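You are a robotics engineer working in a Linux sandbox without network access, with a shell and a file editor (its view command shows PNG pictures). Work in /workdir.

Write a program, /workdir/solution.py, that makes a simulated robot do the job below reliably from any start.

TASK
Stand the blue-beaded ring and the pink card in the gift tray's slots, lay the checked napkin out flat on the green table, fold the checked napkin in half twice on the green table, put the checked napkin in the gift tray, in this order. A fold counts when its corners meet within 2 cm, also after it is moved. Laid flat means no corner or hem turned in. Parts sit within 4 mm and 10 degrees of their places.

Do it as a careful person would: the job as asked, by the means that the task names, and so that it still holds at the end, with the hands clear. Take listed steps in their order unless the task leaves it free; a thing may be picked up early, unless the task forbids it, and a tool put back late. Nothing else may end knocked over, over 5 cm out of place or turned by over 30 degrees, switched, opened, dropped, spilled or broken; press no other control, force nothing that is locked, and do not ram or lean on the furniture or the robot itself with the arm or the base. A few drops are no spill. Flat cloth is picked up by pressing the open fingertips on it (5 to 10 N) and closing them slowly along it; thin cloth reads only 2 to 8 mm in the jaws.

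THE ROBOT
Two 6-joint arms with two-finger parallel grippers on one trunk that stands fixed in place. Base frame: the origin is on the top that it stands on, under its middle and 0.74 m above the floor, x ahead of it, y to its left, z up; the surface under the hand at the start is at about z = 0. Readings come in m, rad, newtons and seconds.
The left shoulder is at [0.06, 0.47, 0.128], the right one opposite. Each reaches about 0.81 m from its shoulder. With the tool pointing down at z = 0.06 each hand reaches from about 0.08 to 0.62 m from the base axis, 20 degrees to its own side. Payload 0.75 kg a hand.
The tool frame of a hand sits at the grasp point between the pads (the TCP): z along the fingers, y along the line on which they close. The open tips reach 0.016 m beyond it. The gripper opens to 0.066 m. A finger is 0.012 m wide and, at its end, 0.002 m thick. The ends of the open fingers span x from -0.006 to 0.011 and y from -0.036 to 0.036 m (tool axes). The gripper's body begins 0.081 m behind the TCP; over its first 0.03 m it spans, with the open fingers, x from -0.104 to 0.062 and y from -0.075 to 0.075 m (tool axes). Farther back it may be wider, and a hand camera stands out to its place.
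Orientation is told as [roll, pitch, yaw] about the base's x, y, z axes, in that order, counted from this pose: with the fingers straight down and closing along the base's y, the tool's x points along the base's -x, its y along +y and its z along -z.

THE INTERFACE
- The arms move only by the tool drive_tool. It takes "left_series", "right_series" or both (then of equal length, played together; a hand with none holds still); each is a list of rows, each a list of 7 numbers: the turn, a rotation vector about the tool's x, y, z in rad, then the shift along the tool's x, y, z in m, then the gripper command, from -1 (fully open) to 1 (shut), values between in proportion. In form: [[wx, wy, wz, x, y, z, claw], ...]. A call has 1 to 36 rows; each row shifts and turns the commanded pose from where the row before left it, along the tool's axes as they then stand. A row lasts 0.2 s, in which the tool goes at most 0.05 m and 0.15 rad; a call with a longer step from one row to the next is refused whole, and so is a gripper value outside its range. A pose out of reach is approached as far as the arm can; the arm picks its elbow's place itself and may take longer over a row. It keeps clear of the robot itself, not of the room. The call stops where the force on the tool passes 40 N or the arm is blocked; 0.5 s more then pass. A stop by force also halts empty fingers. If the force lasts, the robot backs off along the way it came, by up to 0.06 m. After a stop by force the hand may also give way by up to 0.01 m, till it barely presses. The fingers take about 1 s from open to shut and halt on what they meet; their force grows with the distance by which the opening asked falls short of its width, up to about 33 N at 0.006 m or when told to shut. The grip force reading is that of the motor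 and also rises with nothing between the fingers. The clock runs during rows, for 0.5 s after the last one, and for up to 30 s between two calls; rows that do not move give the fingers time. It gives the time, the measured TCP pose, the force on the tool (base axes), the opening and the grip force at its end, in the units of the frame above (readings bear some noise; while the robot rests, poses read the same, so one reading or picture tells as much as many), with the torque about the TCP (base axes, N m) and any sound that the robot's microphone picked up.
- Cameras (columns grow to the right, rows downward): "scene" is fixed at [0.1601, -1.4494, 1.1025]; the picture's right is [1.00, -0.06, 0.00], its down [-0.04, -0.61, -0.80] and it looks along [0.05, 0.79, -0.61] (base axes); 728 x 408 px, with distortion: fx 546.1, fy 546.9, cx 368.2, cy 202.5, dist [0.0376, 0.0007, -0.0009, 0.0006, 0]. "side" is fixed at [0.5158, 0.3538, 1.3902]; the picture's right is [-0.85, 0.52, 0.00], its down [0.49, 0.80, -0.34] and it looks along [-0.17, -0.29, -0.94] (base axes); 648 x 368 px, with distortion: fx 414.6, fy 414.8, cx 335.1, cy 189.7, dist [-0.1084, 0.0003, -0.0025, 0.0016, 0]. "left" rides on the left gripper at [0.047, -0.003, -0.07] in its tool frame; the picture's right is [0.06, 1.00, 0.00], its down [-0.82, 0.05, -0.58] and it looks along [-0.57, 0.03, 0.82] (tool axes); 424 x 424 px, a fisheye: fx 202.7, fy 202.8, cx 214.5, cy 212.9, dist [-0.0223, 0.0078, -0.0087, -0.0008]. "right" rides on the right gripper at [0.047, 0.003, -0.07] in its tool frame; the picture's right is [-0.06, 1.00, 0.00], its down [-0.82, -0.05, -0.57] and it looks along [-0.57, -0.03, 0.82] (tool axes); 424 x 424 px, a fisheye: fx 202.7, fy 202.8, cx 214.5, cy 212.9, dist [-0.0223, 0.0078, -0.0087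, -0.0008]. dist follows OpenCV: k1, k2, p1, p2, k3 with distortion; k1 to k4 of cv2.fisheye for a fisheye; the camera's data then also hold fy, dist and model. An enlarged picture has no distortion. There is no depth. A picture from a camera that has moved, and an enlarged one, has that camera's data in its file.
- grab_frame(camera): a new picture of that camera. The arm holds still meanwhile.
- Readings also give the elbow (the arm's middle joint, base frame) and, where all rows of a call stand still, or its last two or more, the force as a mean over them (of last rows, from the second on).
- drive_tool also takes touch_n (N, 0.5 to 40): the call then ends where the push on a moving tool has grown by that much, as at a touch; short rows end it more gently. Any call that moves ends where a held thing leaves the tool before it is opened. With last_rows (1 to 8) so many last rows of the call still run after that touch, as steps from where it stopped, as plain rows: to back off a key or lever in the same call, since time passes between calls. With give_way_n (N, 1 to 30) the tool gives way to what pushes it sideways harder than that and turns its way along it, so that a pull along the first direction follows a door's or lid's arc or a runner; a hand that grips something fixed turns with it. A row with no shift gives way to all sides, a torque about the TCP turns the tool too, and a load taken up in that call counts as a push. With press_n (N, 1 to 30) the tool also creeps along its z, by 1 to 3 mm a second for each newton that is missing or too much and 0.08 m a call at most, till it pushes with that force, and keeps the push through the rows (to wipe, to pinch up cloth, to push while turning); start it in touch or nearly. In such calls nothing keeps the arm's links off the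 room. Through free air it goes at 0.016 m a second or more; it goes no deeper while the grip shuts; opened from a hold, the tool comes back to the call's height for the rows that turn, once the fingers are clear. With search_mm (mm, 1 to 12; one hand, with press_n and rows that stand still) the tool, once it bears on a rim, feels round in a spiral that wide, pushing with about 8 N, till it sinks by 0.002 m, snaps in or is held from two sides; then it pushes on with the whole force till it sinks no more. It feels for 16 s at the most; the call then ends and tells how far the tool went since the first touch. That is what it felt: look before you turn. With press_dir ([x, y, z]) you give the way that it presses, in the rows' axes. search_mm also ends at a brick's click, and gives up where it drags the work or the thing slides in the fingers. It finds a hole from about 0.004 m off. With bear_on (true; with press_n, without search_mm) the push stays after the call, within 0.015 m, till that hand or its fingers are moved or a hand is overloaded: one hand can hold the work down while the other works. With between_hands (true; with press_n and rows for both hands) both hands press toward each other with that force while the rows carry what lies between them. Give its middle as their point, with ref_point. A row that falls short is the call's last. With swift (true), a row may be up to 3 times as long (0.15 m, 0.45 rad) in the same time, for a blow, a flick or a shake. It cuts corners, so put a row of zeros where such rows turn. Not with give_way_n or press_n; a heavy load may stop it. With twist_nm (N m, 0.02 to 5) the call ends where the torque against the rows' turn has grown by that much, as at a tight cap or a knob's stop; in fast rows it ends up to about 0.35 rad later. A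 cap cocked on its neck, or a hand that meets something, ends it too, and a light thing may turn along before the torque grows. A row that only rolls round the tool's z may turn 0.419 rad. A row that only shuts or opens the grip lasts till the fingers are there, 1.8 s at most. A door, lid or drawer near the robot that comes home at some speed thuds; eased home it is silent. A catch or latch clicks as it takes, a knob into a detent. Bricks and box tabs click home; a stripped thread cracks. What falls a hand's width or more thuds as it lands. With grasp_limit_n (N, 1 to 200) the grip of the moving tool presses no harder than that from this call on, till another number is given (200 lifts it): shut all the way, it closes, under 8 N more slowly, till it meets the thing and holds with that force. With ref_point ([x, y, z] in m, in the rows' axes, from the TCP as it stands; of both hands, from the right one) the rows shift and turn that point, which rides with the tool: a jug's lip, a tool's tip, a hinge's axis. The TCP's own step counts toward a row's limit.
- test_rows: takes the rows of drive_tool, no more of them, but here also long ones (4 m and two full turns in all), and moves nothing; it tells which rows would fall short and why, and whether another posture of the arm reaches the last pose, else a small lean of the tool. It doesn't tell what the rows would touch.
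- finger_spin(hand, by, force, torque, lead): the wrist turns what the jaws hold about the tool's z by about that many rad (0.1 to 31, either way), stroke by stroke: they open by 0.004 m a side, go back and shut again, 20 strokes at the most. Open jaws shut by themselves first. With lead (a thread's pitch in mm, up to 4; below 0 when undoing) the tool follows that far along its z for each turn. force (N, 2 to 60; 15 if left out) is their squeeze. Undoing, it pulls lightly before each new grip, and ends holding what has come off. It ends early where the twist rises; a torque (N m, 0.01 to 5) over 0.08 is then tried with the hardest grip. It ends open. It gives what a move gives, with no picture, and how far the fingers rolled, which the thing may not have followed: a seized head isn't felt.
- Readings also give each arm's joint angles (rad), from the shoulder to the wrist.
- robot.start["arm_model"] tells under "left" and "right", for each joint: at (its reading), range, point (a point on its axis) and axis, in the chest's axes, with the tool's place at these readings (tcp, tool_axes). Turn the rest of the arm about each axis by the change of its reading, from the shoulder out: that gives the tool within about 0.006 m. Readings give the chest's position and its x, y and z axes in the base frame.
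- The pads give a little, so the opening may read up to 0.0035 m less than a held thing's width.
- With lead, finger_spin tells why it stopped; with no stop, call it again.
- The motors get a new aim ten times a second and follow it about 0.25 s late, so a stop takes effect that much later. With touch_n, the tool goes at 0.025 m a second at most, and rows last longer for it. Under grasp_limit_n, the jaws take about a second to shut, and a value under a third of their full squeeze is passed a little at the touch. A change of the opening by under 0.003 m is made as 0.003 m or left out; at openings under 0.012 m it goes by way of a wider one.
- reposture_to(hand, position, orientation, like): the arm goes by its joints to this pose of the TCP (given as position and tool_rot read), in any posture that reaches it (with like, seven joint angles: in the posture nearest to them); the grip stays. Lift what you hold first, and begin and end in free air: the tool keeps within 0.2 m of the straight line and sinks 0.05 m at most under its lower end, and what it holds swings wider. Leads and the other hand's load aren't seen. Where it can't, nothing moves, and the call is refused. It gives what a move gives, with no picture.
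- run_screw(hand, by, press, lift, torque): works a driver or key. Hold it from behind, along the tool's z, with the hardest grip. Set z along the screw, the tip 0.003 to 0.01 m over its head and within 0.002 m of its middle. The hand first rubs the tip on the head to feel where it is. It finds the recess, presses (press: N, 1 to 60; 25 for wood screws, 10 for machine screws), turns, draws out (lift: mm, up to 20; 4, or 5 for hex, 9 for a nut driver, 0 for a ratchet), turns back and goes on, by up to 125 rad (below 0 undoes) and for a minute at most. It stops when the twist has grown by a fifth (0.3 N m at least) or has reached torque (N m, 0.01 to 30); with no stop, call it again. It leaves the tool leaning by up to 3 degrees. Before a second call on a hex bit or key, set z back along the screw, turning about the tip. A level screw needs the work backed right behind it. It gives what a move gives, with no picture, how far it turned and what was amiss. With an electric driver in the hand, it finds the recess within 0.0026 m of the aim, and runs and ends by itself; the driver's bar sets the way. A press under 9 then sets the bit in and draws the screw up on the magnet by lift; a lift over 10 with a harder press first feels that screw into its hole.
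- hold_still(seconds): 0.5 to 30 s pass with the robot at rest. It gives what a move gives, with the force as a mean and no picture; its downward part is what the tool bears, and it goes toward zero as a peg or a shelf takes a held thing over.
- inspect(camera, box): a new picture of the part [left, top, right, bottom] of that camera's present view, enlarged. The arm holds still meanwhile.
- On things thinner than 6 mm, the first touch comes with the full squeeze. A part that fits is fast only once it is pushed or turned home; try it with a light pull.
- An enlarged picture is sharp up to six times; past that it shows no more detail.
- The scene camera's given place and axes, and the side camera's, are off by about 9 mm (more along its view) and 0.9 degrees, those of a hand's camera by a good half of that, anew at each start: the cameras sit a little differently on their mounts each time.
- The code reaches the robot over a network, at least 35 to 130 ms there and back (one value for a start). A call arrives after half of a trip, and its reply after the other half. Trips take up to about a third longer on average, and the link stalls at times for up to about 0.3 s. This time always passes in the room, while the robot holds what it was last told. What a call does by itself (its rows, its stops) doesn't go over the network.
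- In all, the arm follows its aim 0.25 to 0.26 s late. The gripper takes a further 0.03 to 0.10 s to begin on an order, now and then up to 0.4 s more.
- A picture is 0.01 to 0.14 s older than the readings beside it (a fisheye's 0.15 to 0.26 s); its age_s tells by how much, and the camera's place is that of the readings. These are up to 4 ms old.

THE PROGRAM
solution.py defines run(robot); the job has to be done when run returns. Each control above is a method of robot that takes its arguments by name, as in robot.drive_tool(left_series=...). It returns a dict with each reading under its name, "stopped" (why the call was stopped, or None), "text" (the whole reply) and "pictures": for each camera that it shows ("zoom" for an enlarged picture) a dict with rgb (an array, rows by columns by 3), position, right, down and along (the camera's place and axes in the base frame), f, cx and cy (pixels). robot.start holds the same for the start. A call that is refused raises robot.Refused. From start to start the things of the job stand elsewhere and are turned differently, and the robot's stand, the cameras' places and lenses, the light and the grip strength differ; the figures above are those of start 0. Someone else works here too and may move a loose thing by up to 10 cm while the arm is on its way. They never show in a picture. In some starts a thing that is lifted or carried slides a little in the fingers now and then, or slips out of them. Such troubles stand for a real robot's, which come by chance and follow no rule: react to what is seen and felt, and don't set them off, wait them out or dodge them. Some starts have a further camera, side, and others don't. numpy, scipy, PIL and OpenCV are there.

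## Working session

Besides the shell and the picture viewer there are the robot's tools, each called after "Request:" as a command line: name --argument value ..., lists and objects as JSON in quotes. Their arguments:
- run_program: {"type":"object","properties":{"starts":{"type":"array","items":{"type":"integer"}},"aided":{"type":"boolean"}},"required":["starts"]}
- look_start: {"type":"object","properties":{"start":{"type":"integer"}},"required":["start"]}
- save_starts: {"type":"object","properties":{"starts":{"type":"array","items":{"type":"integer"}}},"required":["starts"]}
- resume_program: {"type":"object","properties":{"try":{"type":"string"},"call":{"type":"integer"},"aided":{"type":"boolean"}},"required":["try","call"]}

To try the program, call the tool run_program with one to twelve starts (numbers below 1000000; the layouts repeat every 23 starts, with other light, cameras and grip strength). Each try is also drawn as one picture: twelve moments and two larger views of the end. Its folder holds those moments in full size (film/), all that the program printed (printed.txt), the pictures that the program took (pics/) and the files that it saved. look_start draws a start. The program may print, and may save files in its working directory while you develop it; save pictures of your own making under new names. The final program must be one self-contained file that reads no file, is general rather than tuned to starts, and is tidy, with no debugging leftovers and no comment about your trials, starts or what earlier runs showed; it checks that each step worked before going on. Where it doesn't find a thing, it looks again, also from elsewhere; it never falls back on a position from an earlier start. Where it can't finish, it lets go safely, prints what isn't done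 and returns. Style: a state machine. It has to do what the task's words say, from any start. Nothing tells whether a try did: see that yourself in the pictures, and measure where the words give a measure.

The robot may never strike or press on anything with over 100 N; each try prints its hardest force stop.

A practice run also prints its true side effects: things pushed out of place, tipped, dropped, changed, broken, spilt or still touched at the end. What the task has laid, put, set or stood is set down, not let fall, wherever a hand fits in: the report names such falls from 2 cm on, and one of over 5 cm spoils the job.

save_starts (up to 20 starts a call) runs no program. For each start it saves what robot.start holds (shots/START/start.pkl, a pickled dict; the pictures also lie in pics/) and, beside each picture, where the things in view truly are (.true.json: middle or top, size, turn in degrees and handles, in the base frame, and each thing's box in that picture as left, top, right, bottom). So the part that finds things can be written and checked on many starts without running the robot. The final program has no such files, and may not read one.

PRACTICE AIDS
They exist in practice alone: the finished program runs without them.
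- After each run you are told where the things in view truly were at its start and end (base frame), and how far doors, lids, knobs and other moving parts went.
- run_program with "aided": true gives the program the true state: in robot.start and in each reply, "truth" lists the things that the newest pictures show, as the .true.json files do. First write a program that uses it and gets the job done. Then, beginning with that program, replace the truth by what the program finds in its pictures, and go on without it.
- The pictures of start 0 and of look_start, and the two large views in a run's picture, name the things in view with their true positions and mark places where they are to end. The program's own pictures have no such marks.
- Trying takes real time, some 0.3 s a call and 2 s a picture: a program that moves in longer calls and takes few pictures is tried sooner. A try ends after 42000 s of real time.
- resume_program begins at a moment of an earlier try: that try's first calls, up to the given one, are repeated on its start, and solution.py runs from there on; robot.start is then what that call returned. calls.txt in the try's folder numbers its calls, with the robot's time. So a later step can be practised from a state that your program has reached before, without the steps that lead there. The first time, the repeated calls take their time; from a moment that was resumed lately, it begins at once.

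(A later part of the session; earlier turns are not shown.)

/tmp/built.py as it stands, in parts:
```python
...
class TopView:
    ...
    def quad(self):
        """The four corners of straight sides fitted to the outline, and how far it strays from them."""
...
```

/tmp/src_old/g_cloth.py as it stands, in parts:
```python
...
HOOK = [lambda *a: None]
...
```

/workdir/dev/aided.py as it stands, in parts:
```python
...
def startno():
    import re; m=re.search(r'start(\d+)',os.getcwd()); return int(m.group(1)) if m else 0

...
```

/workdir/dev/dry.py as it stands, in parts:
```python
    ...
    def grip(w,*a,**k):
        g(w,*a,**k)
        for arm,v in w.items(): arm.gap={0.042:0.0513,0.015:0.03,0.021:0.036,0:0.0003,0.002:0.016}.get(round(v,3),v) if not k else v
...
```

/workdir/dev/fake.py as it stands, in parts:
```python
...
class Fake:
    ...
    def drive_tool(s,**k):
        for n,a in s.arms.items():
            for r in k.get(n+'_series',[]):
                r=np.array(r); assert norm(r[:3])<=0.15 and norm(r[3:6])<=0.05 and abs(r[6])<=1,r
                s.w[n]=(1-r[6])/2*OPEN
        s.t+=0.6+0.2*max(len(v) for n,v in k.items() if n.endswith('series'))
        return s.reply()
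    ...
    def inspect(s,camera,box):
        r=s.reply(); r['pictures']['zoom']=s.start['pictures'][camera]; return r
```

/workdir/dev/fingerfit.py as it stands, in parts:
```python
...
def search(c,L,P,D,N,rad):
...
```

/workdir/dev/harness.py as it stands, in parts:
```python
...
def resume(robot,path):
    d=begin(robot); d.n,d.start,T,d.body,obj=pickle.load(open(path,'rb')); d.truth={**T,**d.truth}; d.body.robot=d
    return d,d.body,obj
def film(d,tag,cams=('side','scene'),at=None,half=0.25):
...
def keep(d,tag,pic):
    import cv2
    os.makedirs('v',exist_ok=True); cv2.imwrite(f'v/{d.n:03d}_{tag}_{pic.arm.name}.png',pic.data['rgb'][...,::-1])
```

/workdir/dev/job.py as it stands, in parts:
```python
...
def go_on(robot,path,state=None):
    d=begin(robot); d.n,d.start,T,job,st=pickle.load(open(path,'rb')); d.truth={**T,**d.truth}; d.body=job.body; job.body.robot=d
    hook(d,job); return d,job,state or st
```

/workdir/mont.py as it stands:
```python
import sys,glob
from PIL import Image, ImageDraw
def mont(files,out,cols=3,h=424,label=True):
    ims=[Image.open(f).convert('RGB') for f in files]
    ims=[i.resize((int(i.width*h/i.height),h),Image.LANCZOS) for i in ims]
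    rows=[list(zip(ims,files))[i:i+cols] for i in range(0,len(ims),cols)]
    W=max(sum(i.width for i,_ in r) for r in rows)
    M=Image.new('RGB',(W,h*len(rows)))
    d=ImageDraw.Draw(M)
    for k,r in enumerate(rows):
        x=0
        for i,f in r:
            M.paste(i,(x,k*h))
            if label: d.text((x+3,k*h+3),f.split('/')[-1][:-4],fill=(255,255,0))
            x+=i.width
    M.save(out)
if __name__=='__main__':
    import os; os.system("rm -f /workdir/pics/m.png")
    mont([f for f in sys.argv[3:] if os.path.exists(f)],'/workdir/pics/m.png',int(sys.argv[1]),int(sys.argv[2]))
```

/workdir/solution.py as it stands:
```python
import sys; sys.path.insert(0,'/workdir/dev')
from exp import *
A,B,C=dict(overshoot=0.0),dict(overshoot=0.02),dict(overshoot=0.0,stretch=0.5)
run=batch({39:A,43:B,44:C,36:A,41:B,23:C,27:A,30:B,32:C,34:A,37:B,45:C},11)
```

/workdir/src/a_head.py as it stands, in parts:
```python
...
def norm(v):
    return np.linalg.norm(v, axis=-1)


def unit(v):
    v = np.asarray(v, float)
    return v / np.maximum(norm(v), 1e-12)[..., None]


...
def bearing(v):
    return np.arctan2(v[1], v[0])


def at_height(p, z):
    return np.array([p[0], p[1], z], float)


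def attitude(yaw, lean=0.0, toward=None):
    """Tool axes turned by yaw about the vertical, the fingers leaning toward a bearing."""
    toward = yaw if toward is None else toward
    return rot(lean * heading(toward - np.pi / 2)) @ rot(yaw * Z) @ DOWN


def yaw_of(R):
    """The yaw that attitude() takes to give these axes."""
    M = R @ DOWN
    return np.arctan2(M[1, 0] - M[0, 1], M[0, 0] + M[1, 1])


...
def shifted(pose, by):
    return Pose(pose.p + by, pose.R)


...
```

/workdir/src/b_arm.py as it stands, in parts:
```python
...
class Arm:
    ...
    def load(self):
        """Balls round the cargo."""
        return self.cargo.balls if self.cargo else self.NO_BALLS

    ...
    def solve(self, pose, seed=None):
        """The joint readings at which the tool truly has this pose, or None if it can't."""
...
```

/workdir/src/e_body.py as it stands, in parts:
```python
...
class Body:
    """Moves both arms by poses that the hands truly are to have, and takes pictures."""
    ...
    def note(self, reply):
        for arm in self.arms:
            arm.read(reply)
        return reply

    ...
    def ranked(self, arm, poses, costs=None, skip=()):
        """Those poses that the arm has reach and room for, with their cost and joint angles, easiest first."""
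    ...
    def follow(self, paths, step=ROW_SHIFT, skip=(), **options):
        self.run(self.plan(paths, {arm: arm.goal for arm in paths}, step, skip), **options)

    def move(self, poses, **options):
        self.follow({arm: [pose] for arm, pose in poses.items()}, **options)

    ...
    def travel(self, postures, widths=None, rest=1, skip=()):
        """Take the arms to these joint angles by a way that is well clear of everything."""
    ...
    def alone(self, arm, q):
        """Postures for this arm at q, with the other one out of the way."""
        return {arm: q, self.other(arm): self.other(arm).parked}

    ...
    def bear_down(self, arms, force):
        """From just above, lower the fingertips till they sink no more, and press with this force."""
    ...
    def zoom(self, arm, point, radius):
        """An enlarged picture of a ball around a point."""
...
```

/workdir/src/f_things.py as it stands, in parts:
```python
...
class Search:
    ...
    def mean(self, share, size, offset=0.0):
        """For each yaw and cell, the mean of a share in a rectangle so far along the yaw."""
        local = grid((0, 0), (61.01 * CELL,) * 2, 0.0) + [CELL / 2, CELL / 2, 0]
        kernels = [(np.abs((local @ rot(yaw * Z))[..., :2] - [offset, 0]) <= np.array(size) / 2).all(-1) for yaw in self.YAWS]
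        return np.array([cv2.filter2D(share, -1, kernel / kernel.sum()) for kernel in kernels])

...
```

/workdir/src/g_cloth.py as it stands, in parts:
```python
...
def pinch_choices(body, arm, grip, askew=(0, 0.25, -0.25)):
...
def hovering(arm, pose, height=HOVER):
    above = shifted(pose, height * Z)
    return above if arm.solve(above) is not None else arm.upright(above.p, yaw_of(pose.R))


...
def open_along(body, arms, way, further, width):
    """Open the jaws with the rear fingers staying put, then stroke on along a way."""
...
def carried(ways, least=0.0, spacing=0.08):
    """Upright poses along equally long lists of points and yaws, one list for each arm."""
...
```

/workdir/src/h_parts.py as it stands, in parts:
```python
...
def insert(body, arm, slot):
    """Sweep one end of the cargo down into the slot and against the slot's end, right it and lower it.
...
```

View /workdir/pics/m.png

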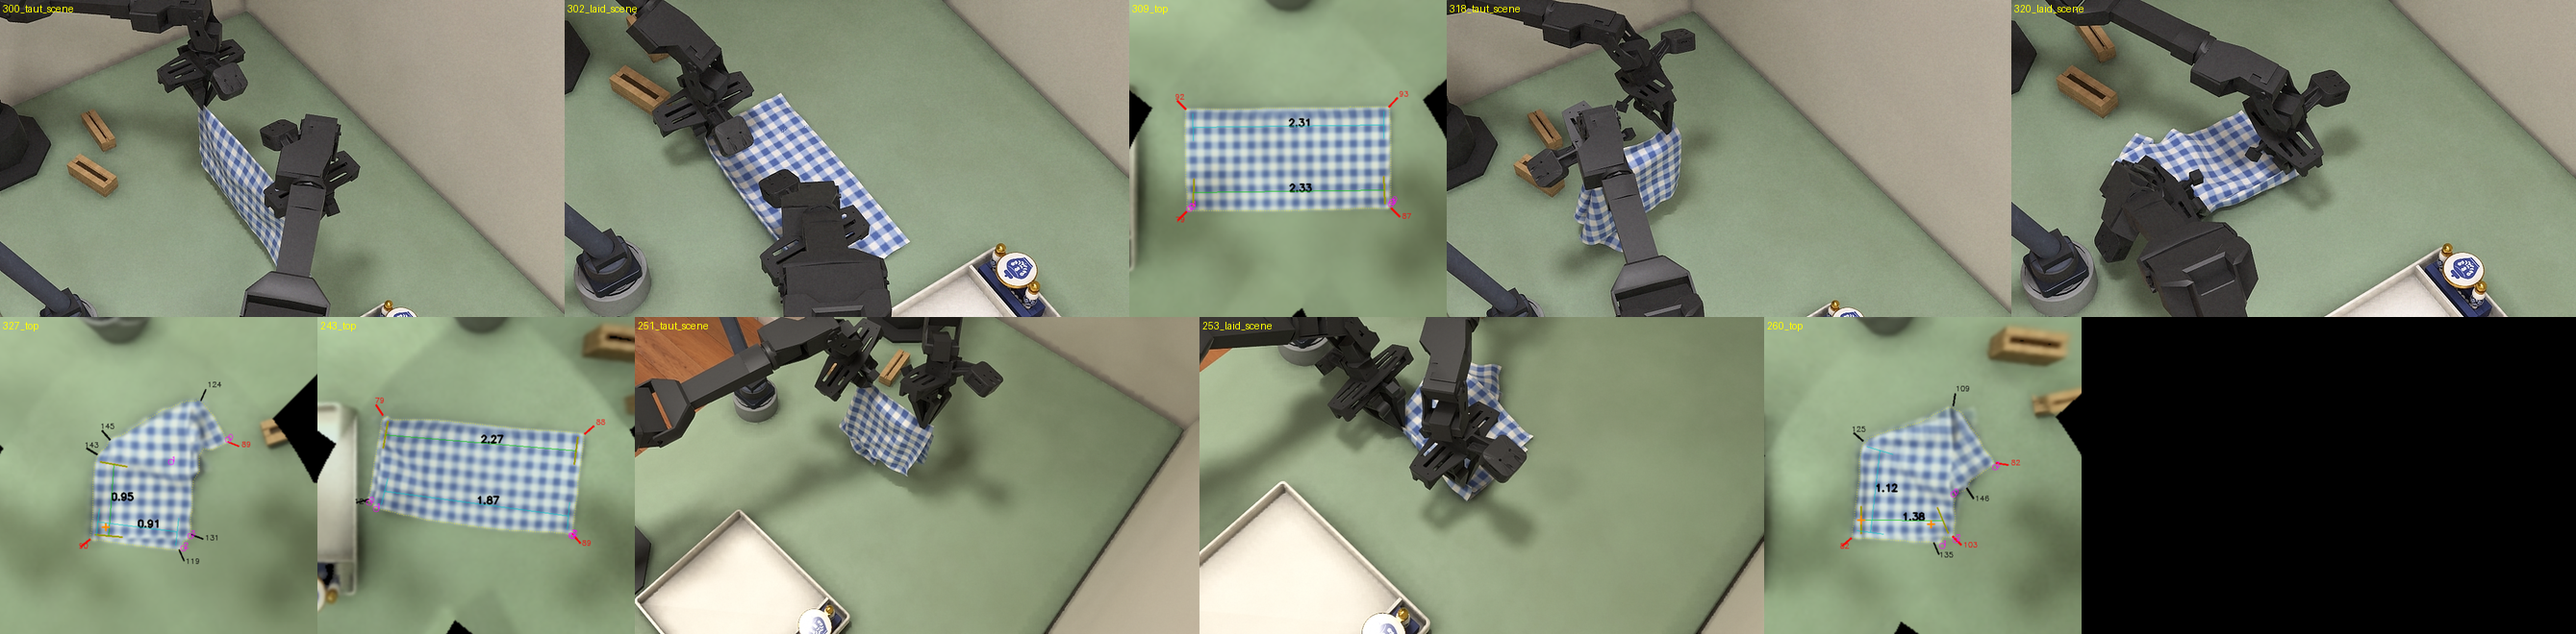

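```bash
cd /workdir && ls runs | cut -c1-3 | uniq -c | tr -s ' \n' ' '; echo; for r in runs/01[4-9]* runs/02[0-2]*; do echo "## $r $(wc -l < $r/out.txt)"; done | tr '\n' ' '; echo; cat runs/021_start6/solution.py | head -40; grep -v "^ *!!" runs/021_start6/out.txt | cut -c1-200 | tail -22
```

```text
 1 003 4 004 2 005 2 006 12 007 10 008 12 009 1 010 1 011 1 012 1 013 1 014 1 015 1 016 1 017 1 018 1 019 1 020 1 021 1 022 4 023 8 024 3 025 12 026 1 027 1 028 1 029 4 030 4 031 12 032 
## runs/014_start6 11 ## runs/015_start6 10 ## runs/016_start6 10 ## runs/017_start6 36 ## runs/018_start6 13 ## runs/019_start6 6 ## runs/020_start6 7 ## runs/021_start6 11 ## runs/022_start6 11 
import sys; sys.path.insert(0,'/workdir/dev')
from aided import *
import g_cloth
@guarded
def run(robot):
    d,b,q=resume(robot,'/workdir/runs/012_start6/fold0.pkl'); L,R=b.arms
    def log(tag,arms):
        if tag in('open','shut'):
            for a in arms: keep(d,tag,b.look(a))
        if tag in('taut','laid'): film(d,tag,cams=('scene','side'),at=[0.31,0,0.1 if tag=='taut' else 0.03],half=0.18); nap(d,tag)
    g_cloth.LOG=log
    lay=plan_fold(b,fold_grips(q[0],Y,0.018),q[0].mean(0),np.array([0.305,-0.02,0]),Y)
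    print([(P.p,P.R[:,2]) for P in lay.poses.values()])
    if not pinch(b,lay.poses,0.048): return
    fold(b,lay)
    tv=logged(d,b,f'fold1',overview(b,np.array([0.31,0,0]))); print('area',tv.area,tv.quad())
    film(d,'end',cams=('scene','side'),at=[0.31,0.03,0.0],half=0.15)
    d.save('fold1',tv.quad())
[(array([0.2413, 0.0027, 0.005 ]), array([ 0.4349,  0.0062, -0.9004])), (array([ 0.3761, -0.0009,  0.005 ]), array([ 0.,  0., -1.]))]
 press [[0.2, 0.4, 0.4], [0.1, 0.6, -1.6]] [np.float64(10.0), np.float64(14.0)]
 shut [0.0032, 0.0056] [0.0032, 0.0024]
taut t 212.7 call 136 real 105 [[0.389, 0.094, 0.068], [0.373, 0.092, 0.042], [0.378, 0.054, 0.046], [0.385, 0.048, 0.054]] 0.07 0.224
laid t 218.5 call 139 real 151 [[0.384, 0.128, 0.006], [0.386, 0.134, 0.002], [0.387, 0.131, 0.001], [0.393, 0.116, 0.001]] 0.25 0.025
fold1 t 230.8 call 148 real 204 [[0.4, 0.092, 0.005], [0.402, 0.098, 0.001], [0.403, 0.093, 0.001], [0.408, 0.076, 0.001]] 0.25 0.023
area 0.02938 (array([[ 0.2224, -0.0542,  0.002 ],
       [ 0.3957, -0.0674,  0.002 ],
       [ 0.4023,  0.0998,  0.002 ],
       [ 0.2299,  0.1161,  0.002 ]]), np.float64(0.003763466891286106))
CHECKPOINT fold1 call 150 t 230.8 real 208
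```

```bash
cd /workdir && for r in 013 014 015 016 018 019 020 022; do echo "## $r"; grep -E "pinch|for |bite|0\.0[2-5]" runs/${r}_start6/solution.py | grep -v film | cut -c1-170 | head -4; grep -E "shut|taut|fold1 |stow|laid|FAIL" runs/${r}_start6/out.txt | cut -c1-175 | head -5; done; grep -h "pinch" runs/032_start*/out.txt | grep -o "\] \[0.*" | tr -d '[],' | awk '{for(i=1;i<=NF;i++) if (NF==4 && i<=2 || NF==2 && i==1) printf "%.0f>%.0f ", $i*1e4, $(i+NF/2)*1e4}' | tr ' ' '\n' | sort -n | uniq -c | awk '{printf "%s×%s ",$2,$1}'
```

```text
## 013
def probe(d,b,arm,x,y,across,force,bite,pace):
    ch=pinch_choices(b,arm,Grip(np.array([x,y,0]),across),[0])[0]
    b.travel(b.alone(arm,arm.solve(hovering(arm,ch.pose,0.06))),widths={arm:bite})
    b.move({arm:shifted(ch.pose,0.01*Z)},step=0.025,rest=1)
## 014
def probe(d,b,arm,x,y,across,force,bite,pace):
    ch=pinch_choices(b,arm,Grip(np.array([x,y,0]),across),[0])[0]
    b.travel(b.alone(arm,arm.solve(hovering(arm,ch.pose,0.06))),widths={arm:bite})
    b.move({arm:shifted(ch.pose,0.01*Z)},step=0.025,rest=1)
## 015
            for a in arms: keep(d,tag,b.look(a))
    lay=plan_fold(b,fold_grips(q[0],Y,0.016),q[0].mean(0),np.array([0.305,-0.02,0]),Y)
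    if not pinch(b,lay.poses,0.065): return
 shut [0.0031, 0.0095] [0.0026, 0.0095]
taut t 214.3 call 136 real 222 [[0.385, 0.084, 0.079], [0.271, 0.095, 0.001], [0.298, 0.038, 0.001], [0.379, 0.035, 0.05]] 0.11 0.227
laid t 220.2 call 139 real 312 [[0.369, 0.115, 0.001], [0.255, 0.176, 0.005], [0.303, 0.129, 0.001], [0.37, 0.109, 0.001]] 0.27 0.032
fold1 t 233.2 call 148 real 389 [[0.383, 0.099, 0.004], [0.253, 0.176, 0.009], [0.304, 0.129, 0.001], [0.372, 0.106, 0.001]] 0.29 0.037
CHECKPOINT fold1 call 150 t 233.2 real 396
## 016
    pose=pinch_choices(b,R,Grip(pose.p,np.pi/2),[0])[0].pose; print(pose.R[:,2],yaw_of(pose.R))
    for w in (0.05,0.035,0.02,0.01,0.0):
## 018
    pose=pinch_choices(b,R,Grip(np.array([0.372,0.003,0]),np.pi/2),[0])[0].pose
    for a in (0.25,0.5,0,-0.25,-0.5,0):
    lift(d,b,R,(0.018,0.04,0.06))
  shut   gap 0.0100 z 0.0041 f  6.7 T [408 131   3] [ 409 -146    5] len 277 | L [406 143   1] [ 403 -148    1] len 291
## 019
    lift(d,b,R,(0.018,0.04,0.06))
  shut   gap 0.0078 z 0.0042 f  2.2 T [423  93   5] [ 420 -124    8] len 217 | L [417 116   2] [ 415 -126    1] len 242
## 020
    pose=pinch_choices(b,R,Grip(np.array([0.374,-0.002,0]),np.pi/2),[0])[0].pose
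    down(b,R,pose,0.048,4); layers(d,b,R,'down')
    for w in (0.03,0.015,0.0):
    lift(d,b,R,(0.018,0.04,0.06))
## 022
    pose=pinch_choices(b,R,Grip(mid+0.026*inward,bearing(u)),[0])[0].pose; print(pose)
    down(b,R,pose,0.048,4); four(d,b,R,'down')
    for k,p in enumerate(([0.305,-0.12,0.06],[0.305,-0.25,0.06],[0.305,-0.34,0.055],[0.305,-0.40,0.018])):
    b.grip({R:0.048},pace=0.008); four(d,b,R,'open')
  shut   gap 0.0043 tip [313 -36   4] [399  80   6] [402  89   2] [404  92   1] [408  75   1] worst 17 top 0.032
0>0×3 12>12×1 13>13×1 14>14×1 16>16×5 17>17×4 18>18×12 19>18×1 19>19×12 20>20×14 21>18×3 21>21×7 22>18×1 23>20×1 24>21×1 24>24×4 25>19×1 25>22×2 26>22×1 26>26×1 27>21×1 27>22×1 27>27×1 28>21×1 29>16×1 29>18×1 30>17×1 30>20×1 30>23×1 30>30×2 31>20×2 31>27×1 32>24×1 32>29×1 34>17×2 34>20×1 34>31×1 35>18×2 35>35×1 36>20×1 36>33×1 36>36×1 37>17×1 37>20×1 38>16×1 38>18×1 38>19×2 38>21×1 38>22×2 38>32×1 38>34×1 39>19×1 40>16×1 40>17×1 40>20×2 40>23×1 41>17×1 41>37×1 42>18×2 42>21×1 42>22×2 44>17×1 45>22×1 46>18×1 47>18×1 47>21×1 48>17×1 49>18×1 49>20×3 49>27×1 50>17×1 51>17×2 51>19×1 51>20×2 51>21×1 52>21×1 52>50×1 54>19×1 56>20×1 56>22×1 56>26×1 56>28×1 57>18×2 57>19×2 57>21×1 58>16×1 58>19×1 59>17×1 61>16×1 61>20×1 61>30×1 63>20×1 63>42×1 64>31×1 65>19×1 66>15×1 67>0×1 67>28×1 67>67×1 68>19×1 68>23×1 72>11×1 72>18×1 73>26×1 75>17×1 76>46×1 81>17×1 84>25×1 86>16×1 99>23×1 101>25×1 102>31×1 120>118×1 122>69×1 
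```

```bash
cd /workdir && ls runs/012_start6/*.pkl; grep CHECKPOINT runs/012_start6/out.txt; cat runs/020_start6/solution.py | sed -n 4,22p; python - <<'E'
import sys; sys.path.insert(0,'/workdir/dev')
from job import *
n,start,T,b,q=pickle.load(open('/workdir/runs/012_start6/fold0.pkl','rb'))
nb=Body(type('R',(),{'start':start})())
print(n,q,set(vars(nb.left))-set(vars(b.left)),set(vars(nb))-set(vars(b)),set(vars(nb.room))-set(vars(b.room)),b.room.boxes.keys())
print(T['checked napkin'])
E
```

```text
runs/012_start6/fold0.pkl
runs/012_start6/it0.pkl
CHECKPOINT it0 call 104 t 164.8 real 264
CHECKPOINT fold0 call 124 t 193.2 real 431
def run(robot):
    d,b,q=resume(robot,'/workdir/runs/012_start6/fold0.pkl'); L,R=b.arms
    pose=pinch_choices(b,R,Grip(np.array([0.374,-0.002,0]),np.pi/2),[0])[0].pose
    down(b,R,pose,0.048,4); layers(d,b,R,'down')
    for w in (0.03,0.015,0.0):
        b.grip({R:w},pace=0.006); keep(d,'w',layers(d,b,R,str(w)))
    lift(d,b,R,(0.018,0.04,0.06))
    film(d,'up',cams=('scene',),at=[0.33,0,0.03],half=0.15)
124 (array([[ 0.2208,  0.176 ,  0.002 ],
       [ 0.2257, -0.1697,  0.002 ],
       [ 0.3962, -0.1733,  0.002 ],
       [ 0.3921,  0.1707,  0.002 ]]), np.float64(0.004244402502613166)) {'cargo', 'berth'} set() {'shoulders', 'homes', 'frames'} dict_keys(['mast', 'blue-beaded ring', 'pink card', 'ring block', 'card stand', 'gift tray'])
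{'name': 'checked napkin', 'centre': [0.312, -0.001, 0.002], 'corners': [[0.225, -0.171, 0.012], [0.393, -0.173, 0.003], [0.39, 0.168, 0.001], [0.225, 0.172, 0.011]], 'top_z': 0.016, 'own_corners': [[0.39, 0.161, 0.004], [0.39, 0.168, 0.001], [0.386, -0.174, 0.001], [0.393, -0.173, 0.003]], 'lies_open': 0.5}
```

```bash
cd /workdir && cat > dev/lab.py <<'E'
"""dev: single cloth experiments from resumed moments"""
from exp import *
def old(robot,path):
    d,b,q=resume(robot,path)
    for a in b.arms: a.cargo=None; a.berth=0.008
    b.room.shoulders=[a.shoulder for a in b.arms]; b.room.frames={}; b.room.homes={}
    b.room.boxes['bed']=b.room.boxes.pop('gift tray')
    return d,b,q
def corners(d,cam='scene'):
    r=d.inspect(camera=cam,box=[200,60,520,340]) if cam=='scene' else d.inspect(camera=cam,box=[150,150,270,270])
    return np.array(d.truth['checked napkin']['own_corners'])
def mm(p): return str((np.asarray(p)*1e3).round().astype(int))
def lens(d,pairs):
    C=corners(d); return ' '.join('%.0f(z%.0f)'%(1e3*norm((C[i]-C[j])[:2]),1e3*max(C[i,2],C[j,2])) for i,j in pairs)
def down(b,poses,bite,force):
    b.travel({a:a.solve(hovering(a,poses[a],0.05)) if a in poses else a.parked for a in b.arms},widths=dict.fromkeys(poses,bite))
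    b.move({a:shifted(p,0.01*Z) for a,p in poses.items()},step=0.025,rest=1,skip=['bed'])
    b.move(poses,step=0.008,rest=1,free=False,skip=['bed']); b.bear_down(list(poses),force)
def rise(b,arms,by,step=0.004):
    for a in arms: a.push=np.zeros(3)
    b.move({a:shifted(a.aim,by*Z) for a in arms},step=step,free=False,skip=['bed'])
def two_layers(d,b,arm,x,y,across,bite,force,pairs,pace=0.006,shut=0.0,restore=True):
    pose=pinch_choices(b,arm,Grip(np.array([x,y,0]),across),[0])[0].pose
    s='x%.3f y%.3f bite %.3f F %d shut %.4f: '%(x,y,bite,force,shut)+lens(d,pairs)
    down(b,{arm:pose},bite,force); s+=' at '+mm(arm.pose.p)+' f%.0f'%arm.force[2]
    b.grip({arm:shut},pace=pace); s+=' | shut %.4f '%arm.gap+lens(d,pairs)
    rise(b,[arm],0.018); s+=' | %.4f'%arm.gap; rise(b,[arm],0.045,0.02); s+=' up %.4f '%arm.gap+lens(d,pairs)
    print(s)
    if restore:
        b.move({arm:shifted(pose,0.002*Z)},step=0.015,rest=1,free=False); b.bear_down([arm],5); b.grip({arm:OPEN},pace=0.01); rise(b,[arm],0.04,0.02)
def shot(d,tag,pic): keep(d,tag,pic)
E
cat > solution.py <<'E'
import sys; sys.path.insert(0,'/workdir/dev')
from lab import *
@guarded
def run(robot):
    if startno()==6:
        d,b,q=old(robot,'/workdir/runs/012_start6/fold0.pkl'); L,R=b.arms; P=((0,3),(1,2))
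        for x,y,bite,F in((0.376,0.004,0.048,4),(0.376,0.004,0.048,14),(0.37,-0.004,0.042,8)):
            two_layers(d,b,R,x,y,np.pi/2,bite,F,P)
        return
    d,job,_=go_on(robot,'/workdir/runs/032_start37/c268.pkl'); b=job.body; L,R=b.arms; HOOK[0]=lambda *a:None
    q,dev=job.top.quad(); k=np.argmax(q@[1,-1,0]); c=q[k]; out=unit(c-q.mean(0)); print(mm(c),mm(corners(d)[1]))
    eye=b.ranked(R,[Pose(at_height(c+0.01*out,0.04),attitude(y,l)) for y in np.arange(-3,3,0.4) for l in(0,0.3,0.6)])[0]
    b.travel(b.alone(R,eye.q)); keep(d,'close',b.zoom(R,c-0.02*out,0.04))
    pose=pinch_choices(b,R,Grip(c-0.075*out,bearing(out)),[0])[0].pose
    def st(tag):
        C=corners(d); print(tag,mm(R.pose.p),'corner',mm(C[1]),'dist %.0f'%(1e3*norm(C[1]-R.pose.p)),R.gap); film(d,tag,('scene',),R.pose.p-0.02*Z,0.07)
    down(b,{R:pose},0.046,4); b.grip({R:0.0},pace=0.006); st('shut'); rise(b,[R],0.018); rise(b,[R],0.06,0.02); st('up')
    for k in range(2):
        rows=[[0,0,0,0,0,s*0.05,1] for s in(-1,1,-1,1,0)] if k==0 else [[0,0,0,0,s*0.06,0,1] for s in(0.5,-1,1,-1,1,-0.5,0)]
        b.note(d.drive_tool(right_series=rows,swift=True)); st('shake%d'%k)
E
python -c "import solution"
```

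```text
(no output)
```

Request:
resume_program --try "012_start6" --call 124 --aided true

```text
start 6: the program ran to its end; ended at 248 s after 47 calls; force stops 0; side effects: none; picture: runs/033_start6/film.png
truly, at the start (base frame, m): blue-beaded ring middle [0.127, 0.292, 0.038], turned 159.0 degrees; pink card middle [0.236, 0.428, 0.038], turned -68.0 degrees; checked napkin middle [0.408, 0.293, 0.024], its own corners [[0.302, 0.297, 0.009], [0.389, 0.221, 0.001], [0.391, 0.221, 0.019], [0.433, 0.418, 0.003]], 19% lying open; green table top [0.33, 0.005, 0.0], turned -90.0 degrees; gift tray top [0.305, -0.33, 0.005], turned -90.0 degrees; card stand middle [0.237, 0.429, 0.013], turned -68.0 degrees; ring block middle [0.21, 0.275, 0.015], turned -90.0 degrees; gift tray middle [0.33, -0.33, 0.016], turned -90.0 degrees
truly, at the end (base frame, m): blue-beaded ring middle [0.127, 0.292, 0.038], turned 159.0 degrees; pink card middle [0.236, 0.428, 0.038], turned -68.0 degrees; checked napkin middle [0.333, -0.011, 0.006], its own corners [[0.44, 0.089, 0.002], [0.433, 0.114, 0.001], [0.416, -0.152, 0.001], [0.416, -0.113, 0.007]], 42% lying open; green table top [0.33, 0.005, 0.0], turned -90.0 degrees; gift tray top [0.305, -0.33, 0.005], turned -90.0 degrees; card stand middle [0.237, 0.429, 0.013], turned -68.0 degrees; ring block middle [0.21, 0.275, 0.015], turned -90.0 degrees; gift tray middle [0.33, -0.33, 0.016], turned -90.0 degrees
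```

Request:
resume_program --try "032_start37" --call 268 --aided true

```text
start 37: the program ran to its end; ended at 558 s after 21 calls; force stops 0; side effects: gift napkin is still touched; picture: runs/034_start37/film.png
truly, at the start (base frame, m): blue-beaded ring middle [0.122, 0.279, 0.038], turned -109.0 degrees; pink card middle [0.303, 0.461, 0.038], turned -98.0 degrees; checked napkin middle [0.377, 0.292, 0.024], its own corners [[0.292, 0.347, 0.001], [0.303, 0.234, 0.001], [0.319, 0.251, 0.008], [0.514, 0.358, 0.006]], 21% lying open; green table top [0.33, 0.005, 0.0], turned -90.0 degrees; gift tray top [0.305, -0.33, 0.005], turned -90.0 degrees; gift tray middle [0.33, -0.33, 0.016], turned -90.0 degrees; ring block middle [0.21, 0.275, 0.015], turned -90.0 degrees; card stand middle [0.304, 0.461, 0.013], turned -98.0 degrees; fretwork pane middle [0.142, -0.7, 0.053], turned 0.0 degrees; fretwork pane middle [0.142, -0.75, 0.053], turned 0.0 degrees; pink votive middle [0.28, -0.85, 0.03], turned -90.0 degrees; pane block middle [0.142, -0.775, 0.013], turned -90.0 degrees; fretwork pane middle [0.142, -0.8, 0.053], turned 0.0 degrees
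truly, at the end (base frame, m): blue-beaded ring middle [0.451, -0.27, 0.051], turned 90.0 degrees; pink card middle [0.451, -0.391, 0.043], turned 90.0 degrees; checked napkin middle [0.352, -0.027, 0.015], its own corners [[0.202, -0.205, 0.001], [0.432, -0.1, 0.04], [0.529, 0.122, 0.004], [0.187, 0.133, 0.001]], 83% lying open; green table top [0.33, 0.005, 0.0], turned -90.0 degrees; gift tray top [0.304, -0.331, 0.005], turned -90.0 degrees; card stand middle [0.302, 0.461, 0.013], turned -97.0 degrees; gift tray middle [0.329, -0.331, 0.016], turned -90.0 degrees; ring block middle [0.21, 0.275, 0.015], turned -90.0 degrees
```

```bash
cd /workdir; for r in $(ls -d runs/03[34]*); do ls -l --time-style=+%H:%M:%S $r/solution.py $r/out.txt | awk '{print $6,$7}'; cat $r/out.txt; done
```

```text
00:53:28 runs/033_start6/out.txt
00:21:45 runs/033_start6/solution.py
x0.376 y0.004 bite 0.048 F 4 shut 0.0000: 334(z4) 342(z1) at [376   3   4] f5 | shut 0.0031 272(z4) 300(z1) | 0.0031 up 0.0031 227(z4) 258(z2)
x0.376 y0.004 bite 0.048 F 14 shut 0.0000: 242(z2) 268(z1) at [377   2   4] f19 | shut 0.0032 240(z2) 261(z1) | 0.0024 up 0.0024 222(z2) 269(z2)
x0.370 y-0.004 bite 0.042 F 8 shut 0.0000: 225(z6) 269(z2) at [370  -5   4] f17 | shut 0.0053 217(z2) 263(z2) | 0.0020 up 0.0020 197(z2) 264(z2)
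01:42:03 runs/034_start37/out.txt
00:55:58 runs/034_start37/solution.py
[ 493 -160    2] [ 473 -146    1]
shut [ 438 -107    2] corner [ 465 -121    1] dist 31 0.0018
up [ 438 -106   76] corner [ 431 -103   32] dist 44 0.0018
shake0 [ 440 -104   88] corner [ 434 -100   44] dist 45 0.0018
shake1 [ 437 -103   84] corner [ 432 -100   40] dist 45 0.0018
```

```bash
cd /workdir && python mont.py 5 380 runs/034_start37/v/*close* runs/034_start37/v/*_scene.png
```

```text
(no output)
```

View /workdir/pics/m.png

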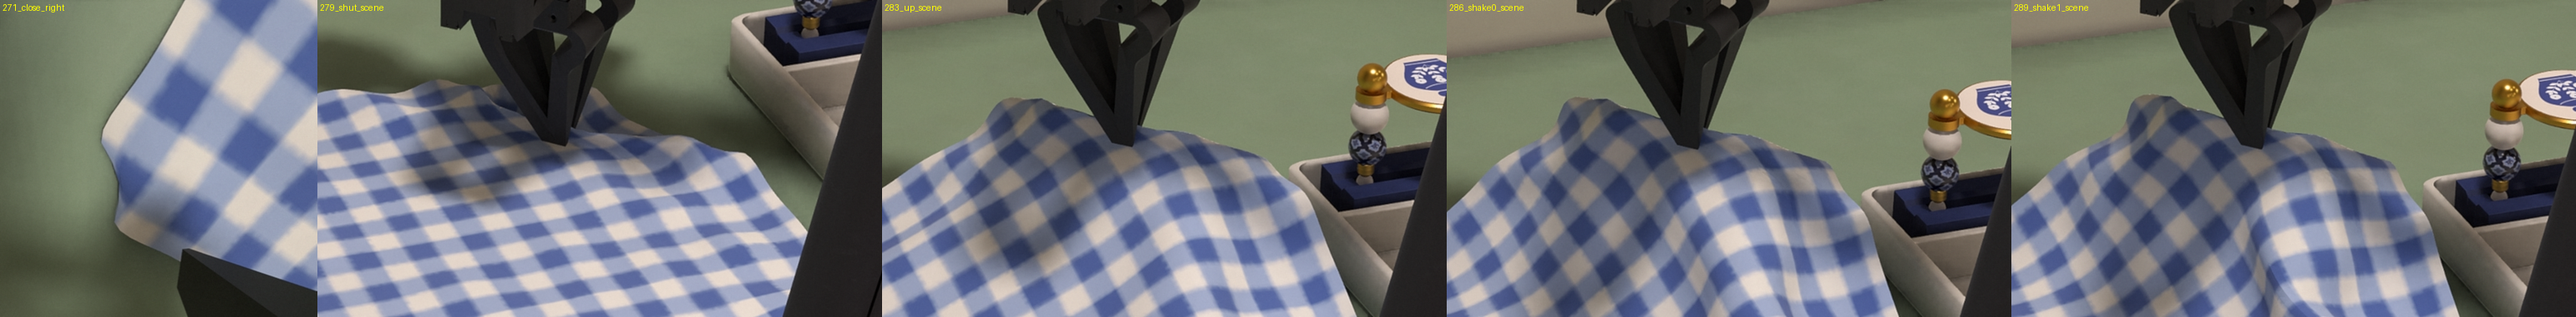

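```bash
cd /workdir && cat >> dev/lab.py <<'E'
def runno():
    import re; return int(re.search(r'runs/(\d+)_',os.getcwd()).group(1))
def close_look(d,b,arm,c,out,tag,r=0.05):
    eye=b.ranked(arm,[Pose(at_height(c+0.0*out,0.05),attitude(y,l)) for y in np.arange(-3,3,0.4) for l in(0,0.3,0.6)])[0]
    b.travel(b.alone(arm,eye.q),widths={arm:OPEN}); keep(d,tag,b.zoom(arm,c-0.02*out,r))
def slide(b,arm,by,step=0.008): b.move({arm:shifted(arm.aim,by)},step=step,free=False,skip=['bed'])
E
cat > solution.py <<'E'
import sys; sys.path.insert(0,'/workdir/dev')
from lab import *
@guarded
def run(robot):
    k=runno()-35
    d,job,_=go_on(robot,'/workdir/runs/032_start37/c268.pkl'); b=job.body; L,R=b.arms; HOOK[0]=lambda *a:None
    q,dev=job.top.quad(); c=q[np.argmax(q@[1,-1,0])]; out=unit(c-q.mean(0)); side=np.cross(Z,out)
    def st(tag):
        C=corners(d); print(tag,mm(R.pose.p),'corner',mm(C[1]),'rel',mm([(C[1]-R.pose.p)@v for v in(out,side,Z)]),R.gap,'f%.0f'%R.force[2])
    P=lambda inset,across: pinch_choices(b,R,Grip(c-inset*out,across),[0])[0].pose
    if k==0:
        down(b,{R:P(0.024,bearing(out))},0.0,6); st('down')
        for by in(-0.025*out,0.04*out): slide(b,R,by); st('slid')
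        rise(b,[R],0.03,0.015)
    if k==1:
        down(b,{R:P(0.025,bearing(out))},0.04,4); st('down'); b.grip({R:0.0},pace=0.006); st('shut'); rise(b,[R],0.03,0.008); st('up')
        slide(b,R,0.01*out-0.028*Z); b.bear_down([R],4); st('down'); open_along(b,[R],out,0.01,0.04); st('open'); rise(b,[R],0.03,0.015)
    if k==2:
        down(b,{R:P(0.04,bearing(side))},0.036,4); st('down'); b.grip({R:0.0},pace=0.006); st('shut'); rise(b,[R],0.04,0.008); st('up')
        slide(b,R,-0.038*Z); b.bear_down([R],4); b.grip({R:0.05},pace=0.008); st('open'); rise(b,[R],0.03,0.015)
    if k==3:
        down(b,{R:P(0.075,bearing(out))},0.046,4); st('down'); b.grip({R:0.0},pace=0.006); st('shut'); rise(b,[R],0.018); rise(b,[R],0.03,0.02); st('up')
        slide(b,R,0.02*out); slide(b,R,-0.046*Z-0.04*out); st('low'); b.bear_down([R],4); open_along(b,[R],out,0.02,0.046); st('open'); rise(b,[R],0.03,0.015)
    st('end'); close_look(d,b,R,c,out,'close',0.06)
E
python -c "import solution"
```

```text
(no output)
```

Request:
resume_program --try "032_start37" --call 268 --aided true

```text
start 37: the program ran to its end; ended at 552 s after 14 calls; force stops 0; side effects: none; picture: runs/035_start37/film.png
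truly, at the start (base frame, m): blue-beaded ring middle [0.122, 0.279, 0.038], turned -109.0 degrees; pink card middle [0.303, 0.461, 0.038], turned -98.0 degrees; checked napkin middle [0.377, 0.292, 0.024], its own corners [[0.292, 0.347, 0.001], [0.303, 0.234, 0.001], [0.319, 0.251, 0.008], [0.514, 0.358, 0.006]], 21% lying open; green table top [0.33, 0.005, 0.0], turned -90.0 degrees; gift tray top [0.305, -0.33, 0.005], turned -90.0 degrees; gift tray middle [0.33, -0.33, 0.016], turned -90.0 degrees; ring block middle [0.21, 0.275, 0.015], turned -90.0 degrees; card stand middle [0.304, 0.461, 0.013], turned -98.0 degrees; fretwork pane middle [0.142, -0.7, 0.053], turned 0.0 degrees; fretwork pane middle [0.142, -0.75, 0.053], turned 0.0 degrees; pink votive middle [0.28, -0.85, 0.03], turned -90.0 degrees; pane block middle [0.142, -0.775, 0.013], turned -90.0 degrees; fretwork pane middle [0.142, -0.8, 0.053], turned 0.0 degrees
truly, at the end (base frame, m): blue-beaded ring middle [0.451, -0.27, 0.051], turned 90.0 degrees; pink card middle [0.451, -0.391, 0.043], turned 90.0 degrees; checked napkin middle [0.325, -0.002, 0.001], its own corners [[0.153, -0.175, 0.001], [0.479, -0.154, 0.001], [0.493, 0.167, 0.004], [0.151, 0.163, 0.001]], 98% lying open; green table top [0.33, 0.005, 0.0], turned -90.0 degrees; gift tray top [0.304, -0.331, 0.005], turned -90.0 degrees; gift tray middle [0.329, -0.331, 0.016], turned -90.0 degrees; card stand middle [0.302, 0.461, 0.013], turned -97.0 degrees; ring block middle [0.21, 0.275, 0.015], turned -90.0 degrees
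```

```bash
cd /workdir; cat runs/035*/out.txt
```

```text
down [ 476 -144    2] corner [ 473 -147    0] rel [ 0 -4 -2] 0.0 f12
slid [ 460 -129    3] corner [ 458 -132    0] rel [ 0 -4 -3] 0.0 f4
slid [ 484 -152    3] corner [ 482 -155    0] rel [ 1 -4 -3] 0.0 f6
end [ 486 -155   27] corner [ 479 -154    1] rel [ -6  -4 -26] 0.0 f-5
```

Request:
resume_program --try "032_start37" --call 268 --aided true

```text
start 37: the program ran to its end; ended at 555 s after 15 calls; force stops 0; side effects: gift napkin is still touched; picture: runs/036_start37/film.png
truly, at the start (base frame, m): blue-beaded ring middle [0.122, 0.279, 0.038], turned -109.0 degrees; pink card middle [0.303, 0.461, 0.038], turned -98.0 degrees; checked napkin middle [0.377, 0.292, 0.024], its own corners [[0.292, 0.347, 0.001], [0.303, 0.234, 0.001], [0.319, 0.251, 0.008], [0.514, 0.358, 0.006]], 21% lying open; green table top [0.33, 0.005, 0.0], turned -90.0 degrees; gift tray top [0.305, -0.33, 0.005], turned -90.0 degrees; gift tray middle [0.33, -0.33, 0.016], turned -90.0 degrees; ring block middle [0.21, 0.275, 0.015], turned -90.0 degrees; card stand middle [0.304, 0.461, 0.013], turned -98.0 degrees; fretwork pane middle [0.142, -0.7, 0.053], turned 0.0 degrees; fretwork pane middle [0.142, -0.75, 0.053], turned 0.0 degrees; pink votive middle [0.28, -0.85, 0.03], turned -90.0 degrees; pane block middle [0.142, -0.775, 0.013], turned -90.0 degrees; fretwork pane middle [0.142, -0.8, 0.053], turned 0.0 degrees
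truly, at the end (base frame, m): blue-beaded ring middle [0.451, -0.27, 0.051], turned 90.0 degrees; pink card middle [0.451, -0.391, 0.043], turned 90.0 degrees; checked napkin middle [0.33, -0.006, 0.002], its own corners [[0.16, -0.182, 0.001], [0.479, -0.152, 0.001], [0.498, 0.163, 0.004], [0.156, 0.158, 0.001]], 100% lying open; green table top [0.33, 0.005, 0.0], turned -90.0 degrees; gift tray top [0.304, -0.331, 0.005], turned -90.0 degrees; gift tray middle [0.329, -0.331, 0.016], turned -90.0 degrees; card stand middle [0.302, 0.461, 0.013], turned -97.0 degrees; ring block middle [0.21, 0.275, 0.015], turned -90.0 degrees
```

Request:
resume_program --try "032_start37" --call 268 --aided true

```text
start 37: the program ran to its end; ended at 561 s after 19 calls; force stops 0; side effects: none; picture: runs/037_start37/film.png
truly, at the start (base frame, m): blue-beaded ring middle [0.122, 0.279, 0.038], turned -109.0 degrees; pink card middle [0.303, 0.461, 0.038], turned -98.0 degrees; checked napkin middle [0.377, 0.292, 0.024], its own corners [[0.292, 0.347, 0.001], [0.303, 0.234, 0.001], [0.319, 0.251, 0.008], [0.514, 0.358, 0.006]], 21% lying open; green table top [0.33, 0.005, 0.0], turned -90.0 degrees; gift tray top [0.305, -0.33, 0.005], turned -90.0 degrees; gift tray middle [0.33, -0.33, 0.016], turned -90.0 degrees; ring block middle [0.21, 0.275, 0.015], turned -90.0 degrees; card stand middle [0.304, 0.461, 0.013], turned -98.0 degrees; fretwork pane middle [0.142, -0.7, 0.053], turned 0.0 degrees; fretwork pane middle [0.142, -0.75, 0.053], turned 0.0 degrees; pink votive middle [0.28, -0.85, 0.03], turned -90.0 degrees; pane block middle [0.142, -0.775, 0.013], turned -90.0 degrees; fretwork pane middle [0.142, -0.8, 0.053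], turned 0.0 degrees
truly, at the end (base frame, m): blue-beaded ring middle [0.451, -0.27, 0.051], turned 90.0 degrees; pink card middle [0.451, -0.391, 0.043], turned 90.0 degrees; checked napkin middle [0.324, -0.008, 0.002], its own corners [[0.157, -0.181, 0.001], [0.472, -0.164, 0.001], [0.499, 0.154, 0.002], [0.155, 0.16, 0.001]], 97% lying open; green table top [0.33, 0.005, 0.0], turned -90.0 degrees; gift tray top [0.304, -0.331, 0.005], turned -90.0 degrees; gift tray middle [0.329, -0.331, 0.016], turned -90.0 degrees; card stand middle [0.302, 0.461, 0.013], turned -97.0 degrees; ring block middle [0.21, 0.275, 0.015], turned -90.0 degrees
```

Request:
resume_program --try "032_start37" --call 268 --aided true

```text
start 37: the program ran to its end; ended at 563 s after 23 calls; force stops 0; side effects: none; picture: runs/038_start37/film.png
truly, at the start (base frame, m): blue-beaded ring middle [0.122, 0.279, 0.038], turned -109.0 degrees; pink card middle [0.303, 0.461, 0.038], turned -98.0 degrees; checked napkin middle [0.377, 0.292, 0.024], its own corners [[0.292, 0.347, 0.001], [0.303, 0.234, 0.001], [0.319, 0.251, 0.008], [0.514, 0.358, 0.006]], 21% lying open; green table top [0.33, 0.005, 0.0], turned -90.0 degrees; gift tray top [0.305, -0.33, 0.005], turned -90.0 degrees; gift tray middle [0.33, -0.33, 0.016], turned -90.0 degrees; ring block middle [0.21, 0.275, 0.015], turned -90.0 degrees; card stand middle [0.304, 0.461, 0.013], turned -98.0 degrees; fretwork pane middle [0.142, -0.7, 0.053], turned 0.0 degrees; fretwork pane middle [0.142, -0.75, 0.053], turned 0.0 degrees; pink votive middle [0.28, -0.85, 0.03], turned -90.0 degrees; pane block middle [0.142, -0.775, 0.013], turned -90.0 degrees; fretwork pane middle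 [0.142, -0.8, 0.053], turned 0.0 degrees
truly, at the end (base frame, m): blue-beaded ring middle [0.451, -0.27, 0.051], turned 90.0 degrees; pink card middle [0.451, -0.391, 0.043], turned 90.0 degrees; checked napkin middle [0.388, -0.055, 0.003], its own corners [[0.219, -0.205, 0.002], [0.491, -0.16, 0.001], [0.562, 0.1, 0.006], [0.222, 0.103, 0.001]], 83% lying open; green table top [0.33, 0.005, 0.0], turned -90.0 degrees; gift tray top [0.304, -0.331, 0.005], turned -90.0 degrees; gift tray middle [0.329, -0.331, 0.016], turned -90.0 degrees; card stand middle [0.302, 0.461, 0.013], turned -97.0 degrees; ring block middle [0.21, 0.275, 0.015], turned -90.0 degrees
```

```bash
cd /workdir; tail -n 9 runs/03[678]*/out.txt; python mont.py 4 380 runs/03[5678]*/v/*close*
```

```text
==> runs/036_start37/out.txt <==
down [ 474 -144    2] corner [ 473 -147    1] rel [ 2 -3 -1] 0.0399 f11
shut [ 471 -139    2] corner [ 469 -141    1] rel [ 0 -3 -1] 0.0032 f11
up [ 472 -142   26] corner [ 470 -145   25] rel [ 0 -3 -1] 0.0018 f-5
down [ 481 -149    2] corner [ 479 -151    1] rel [ 0 -2 -1] 0.0018 f11
FAIL NoWay('no way through [[0.5, -0.17, 0.0]]') plan:125<follow:133<move:136<open_along:108<run:17

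==> runs/037_start37/out.txt <==
down [ 464 -132    4] corner [ 473 -147    1] rel [17 -4 -3] 0.036 f13
shut [ 464 -132    4] corner [ 475 -146    1] rel [17 -2 -3] 0.0018 f12
up [ 464 -133   37] corner [ 476 -147    1] rel [ 18  -1 -36] 0.0 f-4
open [ 464 -132    4] corner [ 472 -164    1] rel [ 28 -17  -3] 0.0493 f6
end [ 463 -133   27] corner [ 472 -164    1] rel [ 28 -16 -26] 0.05 f-5

==> runs/038_start37/out.txt <==
down [ 439 -108    2] corner [ 473 -146    1] rel [51 -4 -1] 0.0458 f13
shut [ 439 -107    2] corner [ 462 -119    1] rel [25  8 -1] 0.0021 f7
up [ 438 -107   44] corner [ 441 -114    1] rel [  6  -3 -43] 0.0021 f-5
low [425 -93   5] corner [ 450 -115    1] rel [33  1 -4] 0.0021 f3
open [ 453 -120    3] corner [ 490 -160    1] rel [55 -3 -2] 0.0455 f6
end [ 455 -123   25] corner [ 491 -160    1] rel [ 52  -1 -24] 0.0455 f-4
```

View /workdir/pics/m.png

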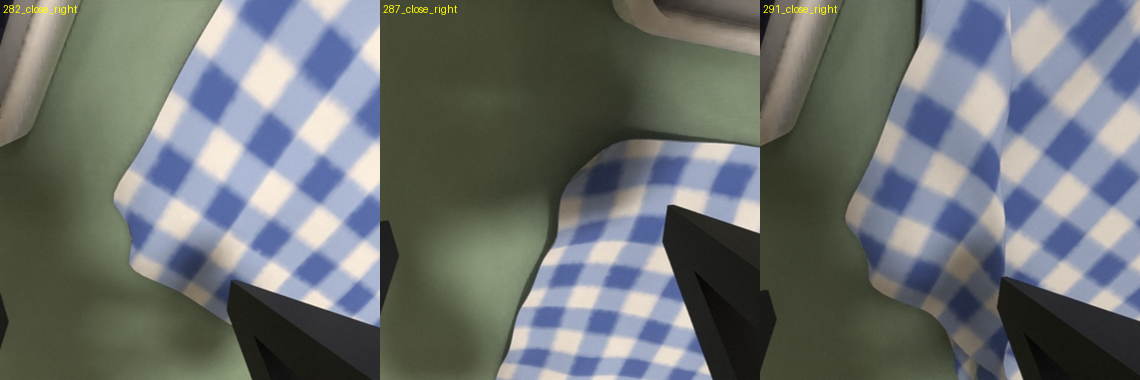

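```bash
cd /workdir && cat > solution.py <<'E'
import sys; sys.path.insert(0,'/workdir/dev')
from lab import *
@guarded
def run(robot):
    d,job,_=go_on(robot,'/workdir/runs/032_start37/c268.pkl'); b=job.body; L,R=b.arms; HOOK[0]=lambda *a:None
    q,dev=job.top.quad(); c=q[np.argmax(q@[1,-1,0])]; out=unit(c-q.mean(0)); side=np.cross(Z,out)
    print(d.start['pictures']['scene']['position'])
    def st(tag):
        C=corners(d); print(tag,mm(R.pose.p),'corner',mm(C[1]),'rel',mm(R.pose.R.T@(C[1]-R.pose.p)),R.gap); film(d,tag,('scene',),R.pose.p-0.03*Z,0.05)
    pose=pinch_choices(b,R,Grip(c-0.08*out,bearing(out)),[0])[0].pose; y=yaw_of(pose.R); print(y,R.solve(pose))
    down(b,{R:pose},0.046,4); b.grip({R:0.0},pace=0.006); st('shut'); rise(b,[R],0.018); rise(b,[R],0.07,0.02)
    b.follow(carried({R:[(R.aim.p,y),(np.array([0.36,-0.08,0.13]),y-1.2)]}),rest=1); st('a')
    b.follow(carried({R:[(R.aim.p,y-1.2),(np.array([0.36,-0.08,0.13]),y-1.8)]}),rest=1); st('b')
E
python -c "import solution"
```

```text
(no output)
```

Request:
resume_program --try "032_start37" --call 268 --aided true

```text
start 37: the program ran to its end; ended at 557 s after 16 calls; force stops 0; side effects: gift napkin is still touched; picture: runs/039_start37/film.png
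truly, at the start (base frame, m): blue-beaded ring middle [0.122, 0.279, 0.038], turned -109.0 degrees; pink card middle [0.303, 0.461, 0.038], turned -98.0 degrees; checked napkin middle [0.377, 0.292, 0.024], its own corners [[0.292, 0.347, 0.001], [0.303, 0.234, 0.001], [0.319, 0.251, 0.008], [0.514, 0.358, 0.006]], 21% lying open; green table top [0.33, 0.005, 0.0], turned -90.0 degrees; gift tray top [0.305, -0.33, 0.005], turned -90.0 degrees; gift tray middle [0.33, -0.33, 0.016], turned -90.0 degrees; ring block middle [0.21, 0.275, 0.015], turned -90.0 degrees; card stand middle [0.304, 0.461, 0.013], turned -98.0 degrees; fretwork pane middle [0.142, -0.7, 0.053], turned 0.0 degrees; fretwork pane middle [0.142, -0.75, 0.053], turned 0.0 degrees; pink votive middle [0.28, -0.85, 0.03], turned -90.0 degrees; pane block middle [0.142, -0.775, 0.013], turned -90.0 degrees; fretwork pane middle [0.142, -0.8, 0.053], turned 0.0 degrees
truly, at the end (base frame, m): blue-beaded ring middle [0.451, -0.27, 0.051], turned 90.0 degrees; pink card middle [0.451, -0.391, 0.043], turned 90.0 degrees; checked napkin middle [0.324, -0.025, 0.034], its own corners [[0.195, -0.2, 0.001], [0.352, -0.085, 0.089], [0.508, 0.042, 0.002], [0.192, 0.14, 0.001]], 63% lying open; green table top [0.33, 0.005, 0.0], turned -90.0 degrees; gift tray top [0.304, -0.331, 0.005], turned -90.0 degrees; card stand middle [0.302, 0.461, 0.013], turned -97.0 degrees; gift tray middle [0.329, -0.331, 0.016], turned -90.0 degrees; ring block middle [0.21, 0.275, 0.015], turned -90.0 degrees
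```

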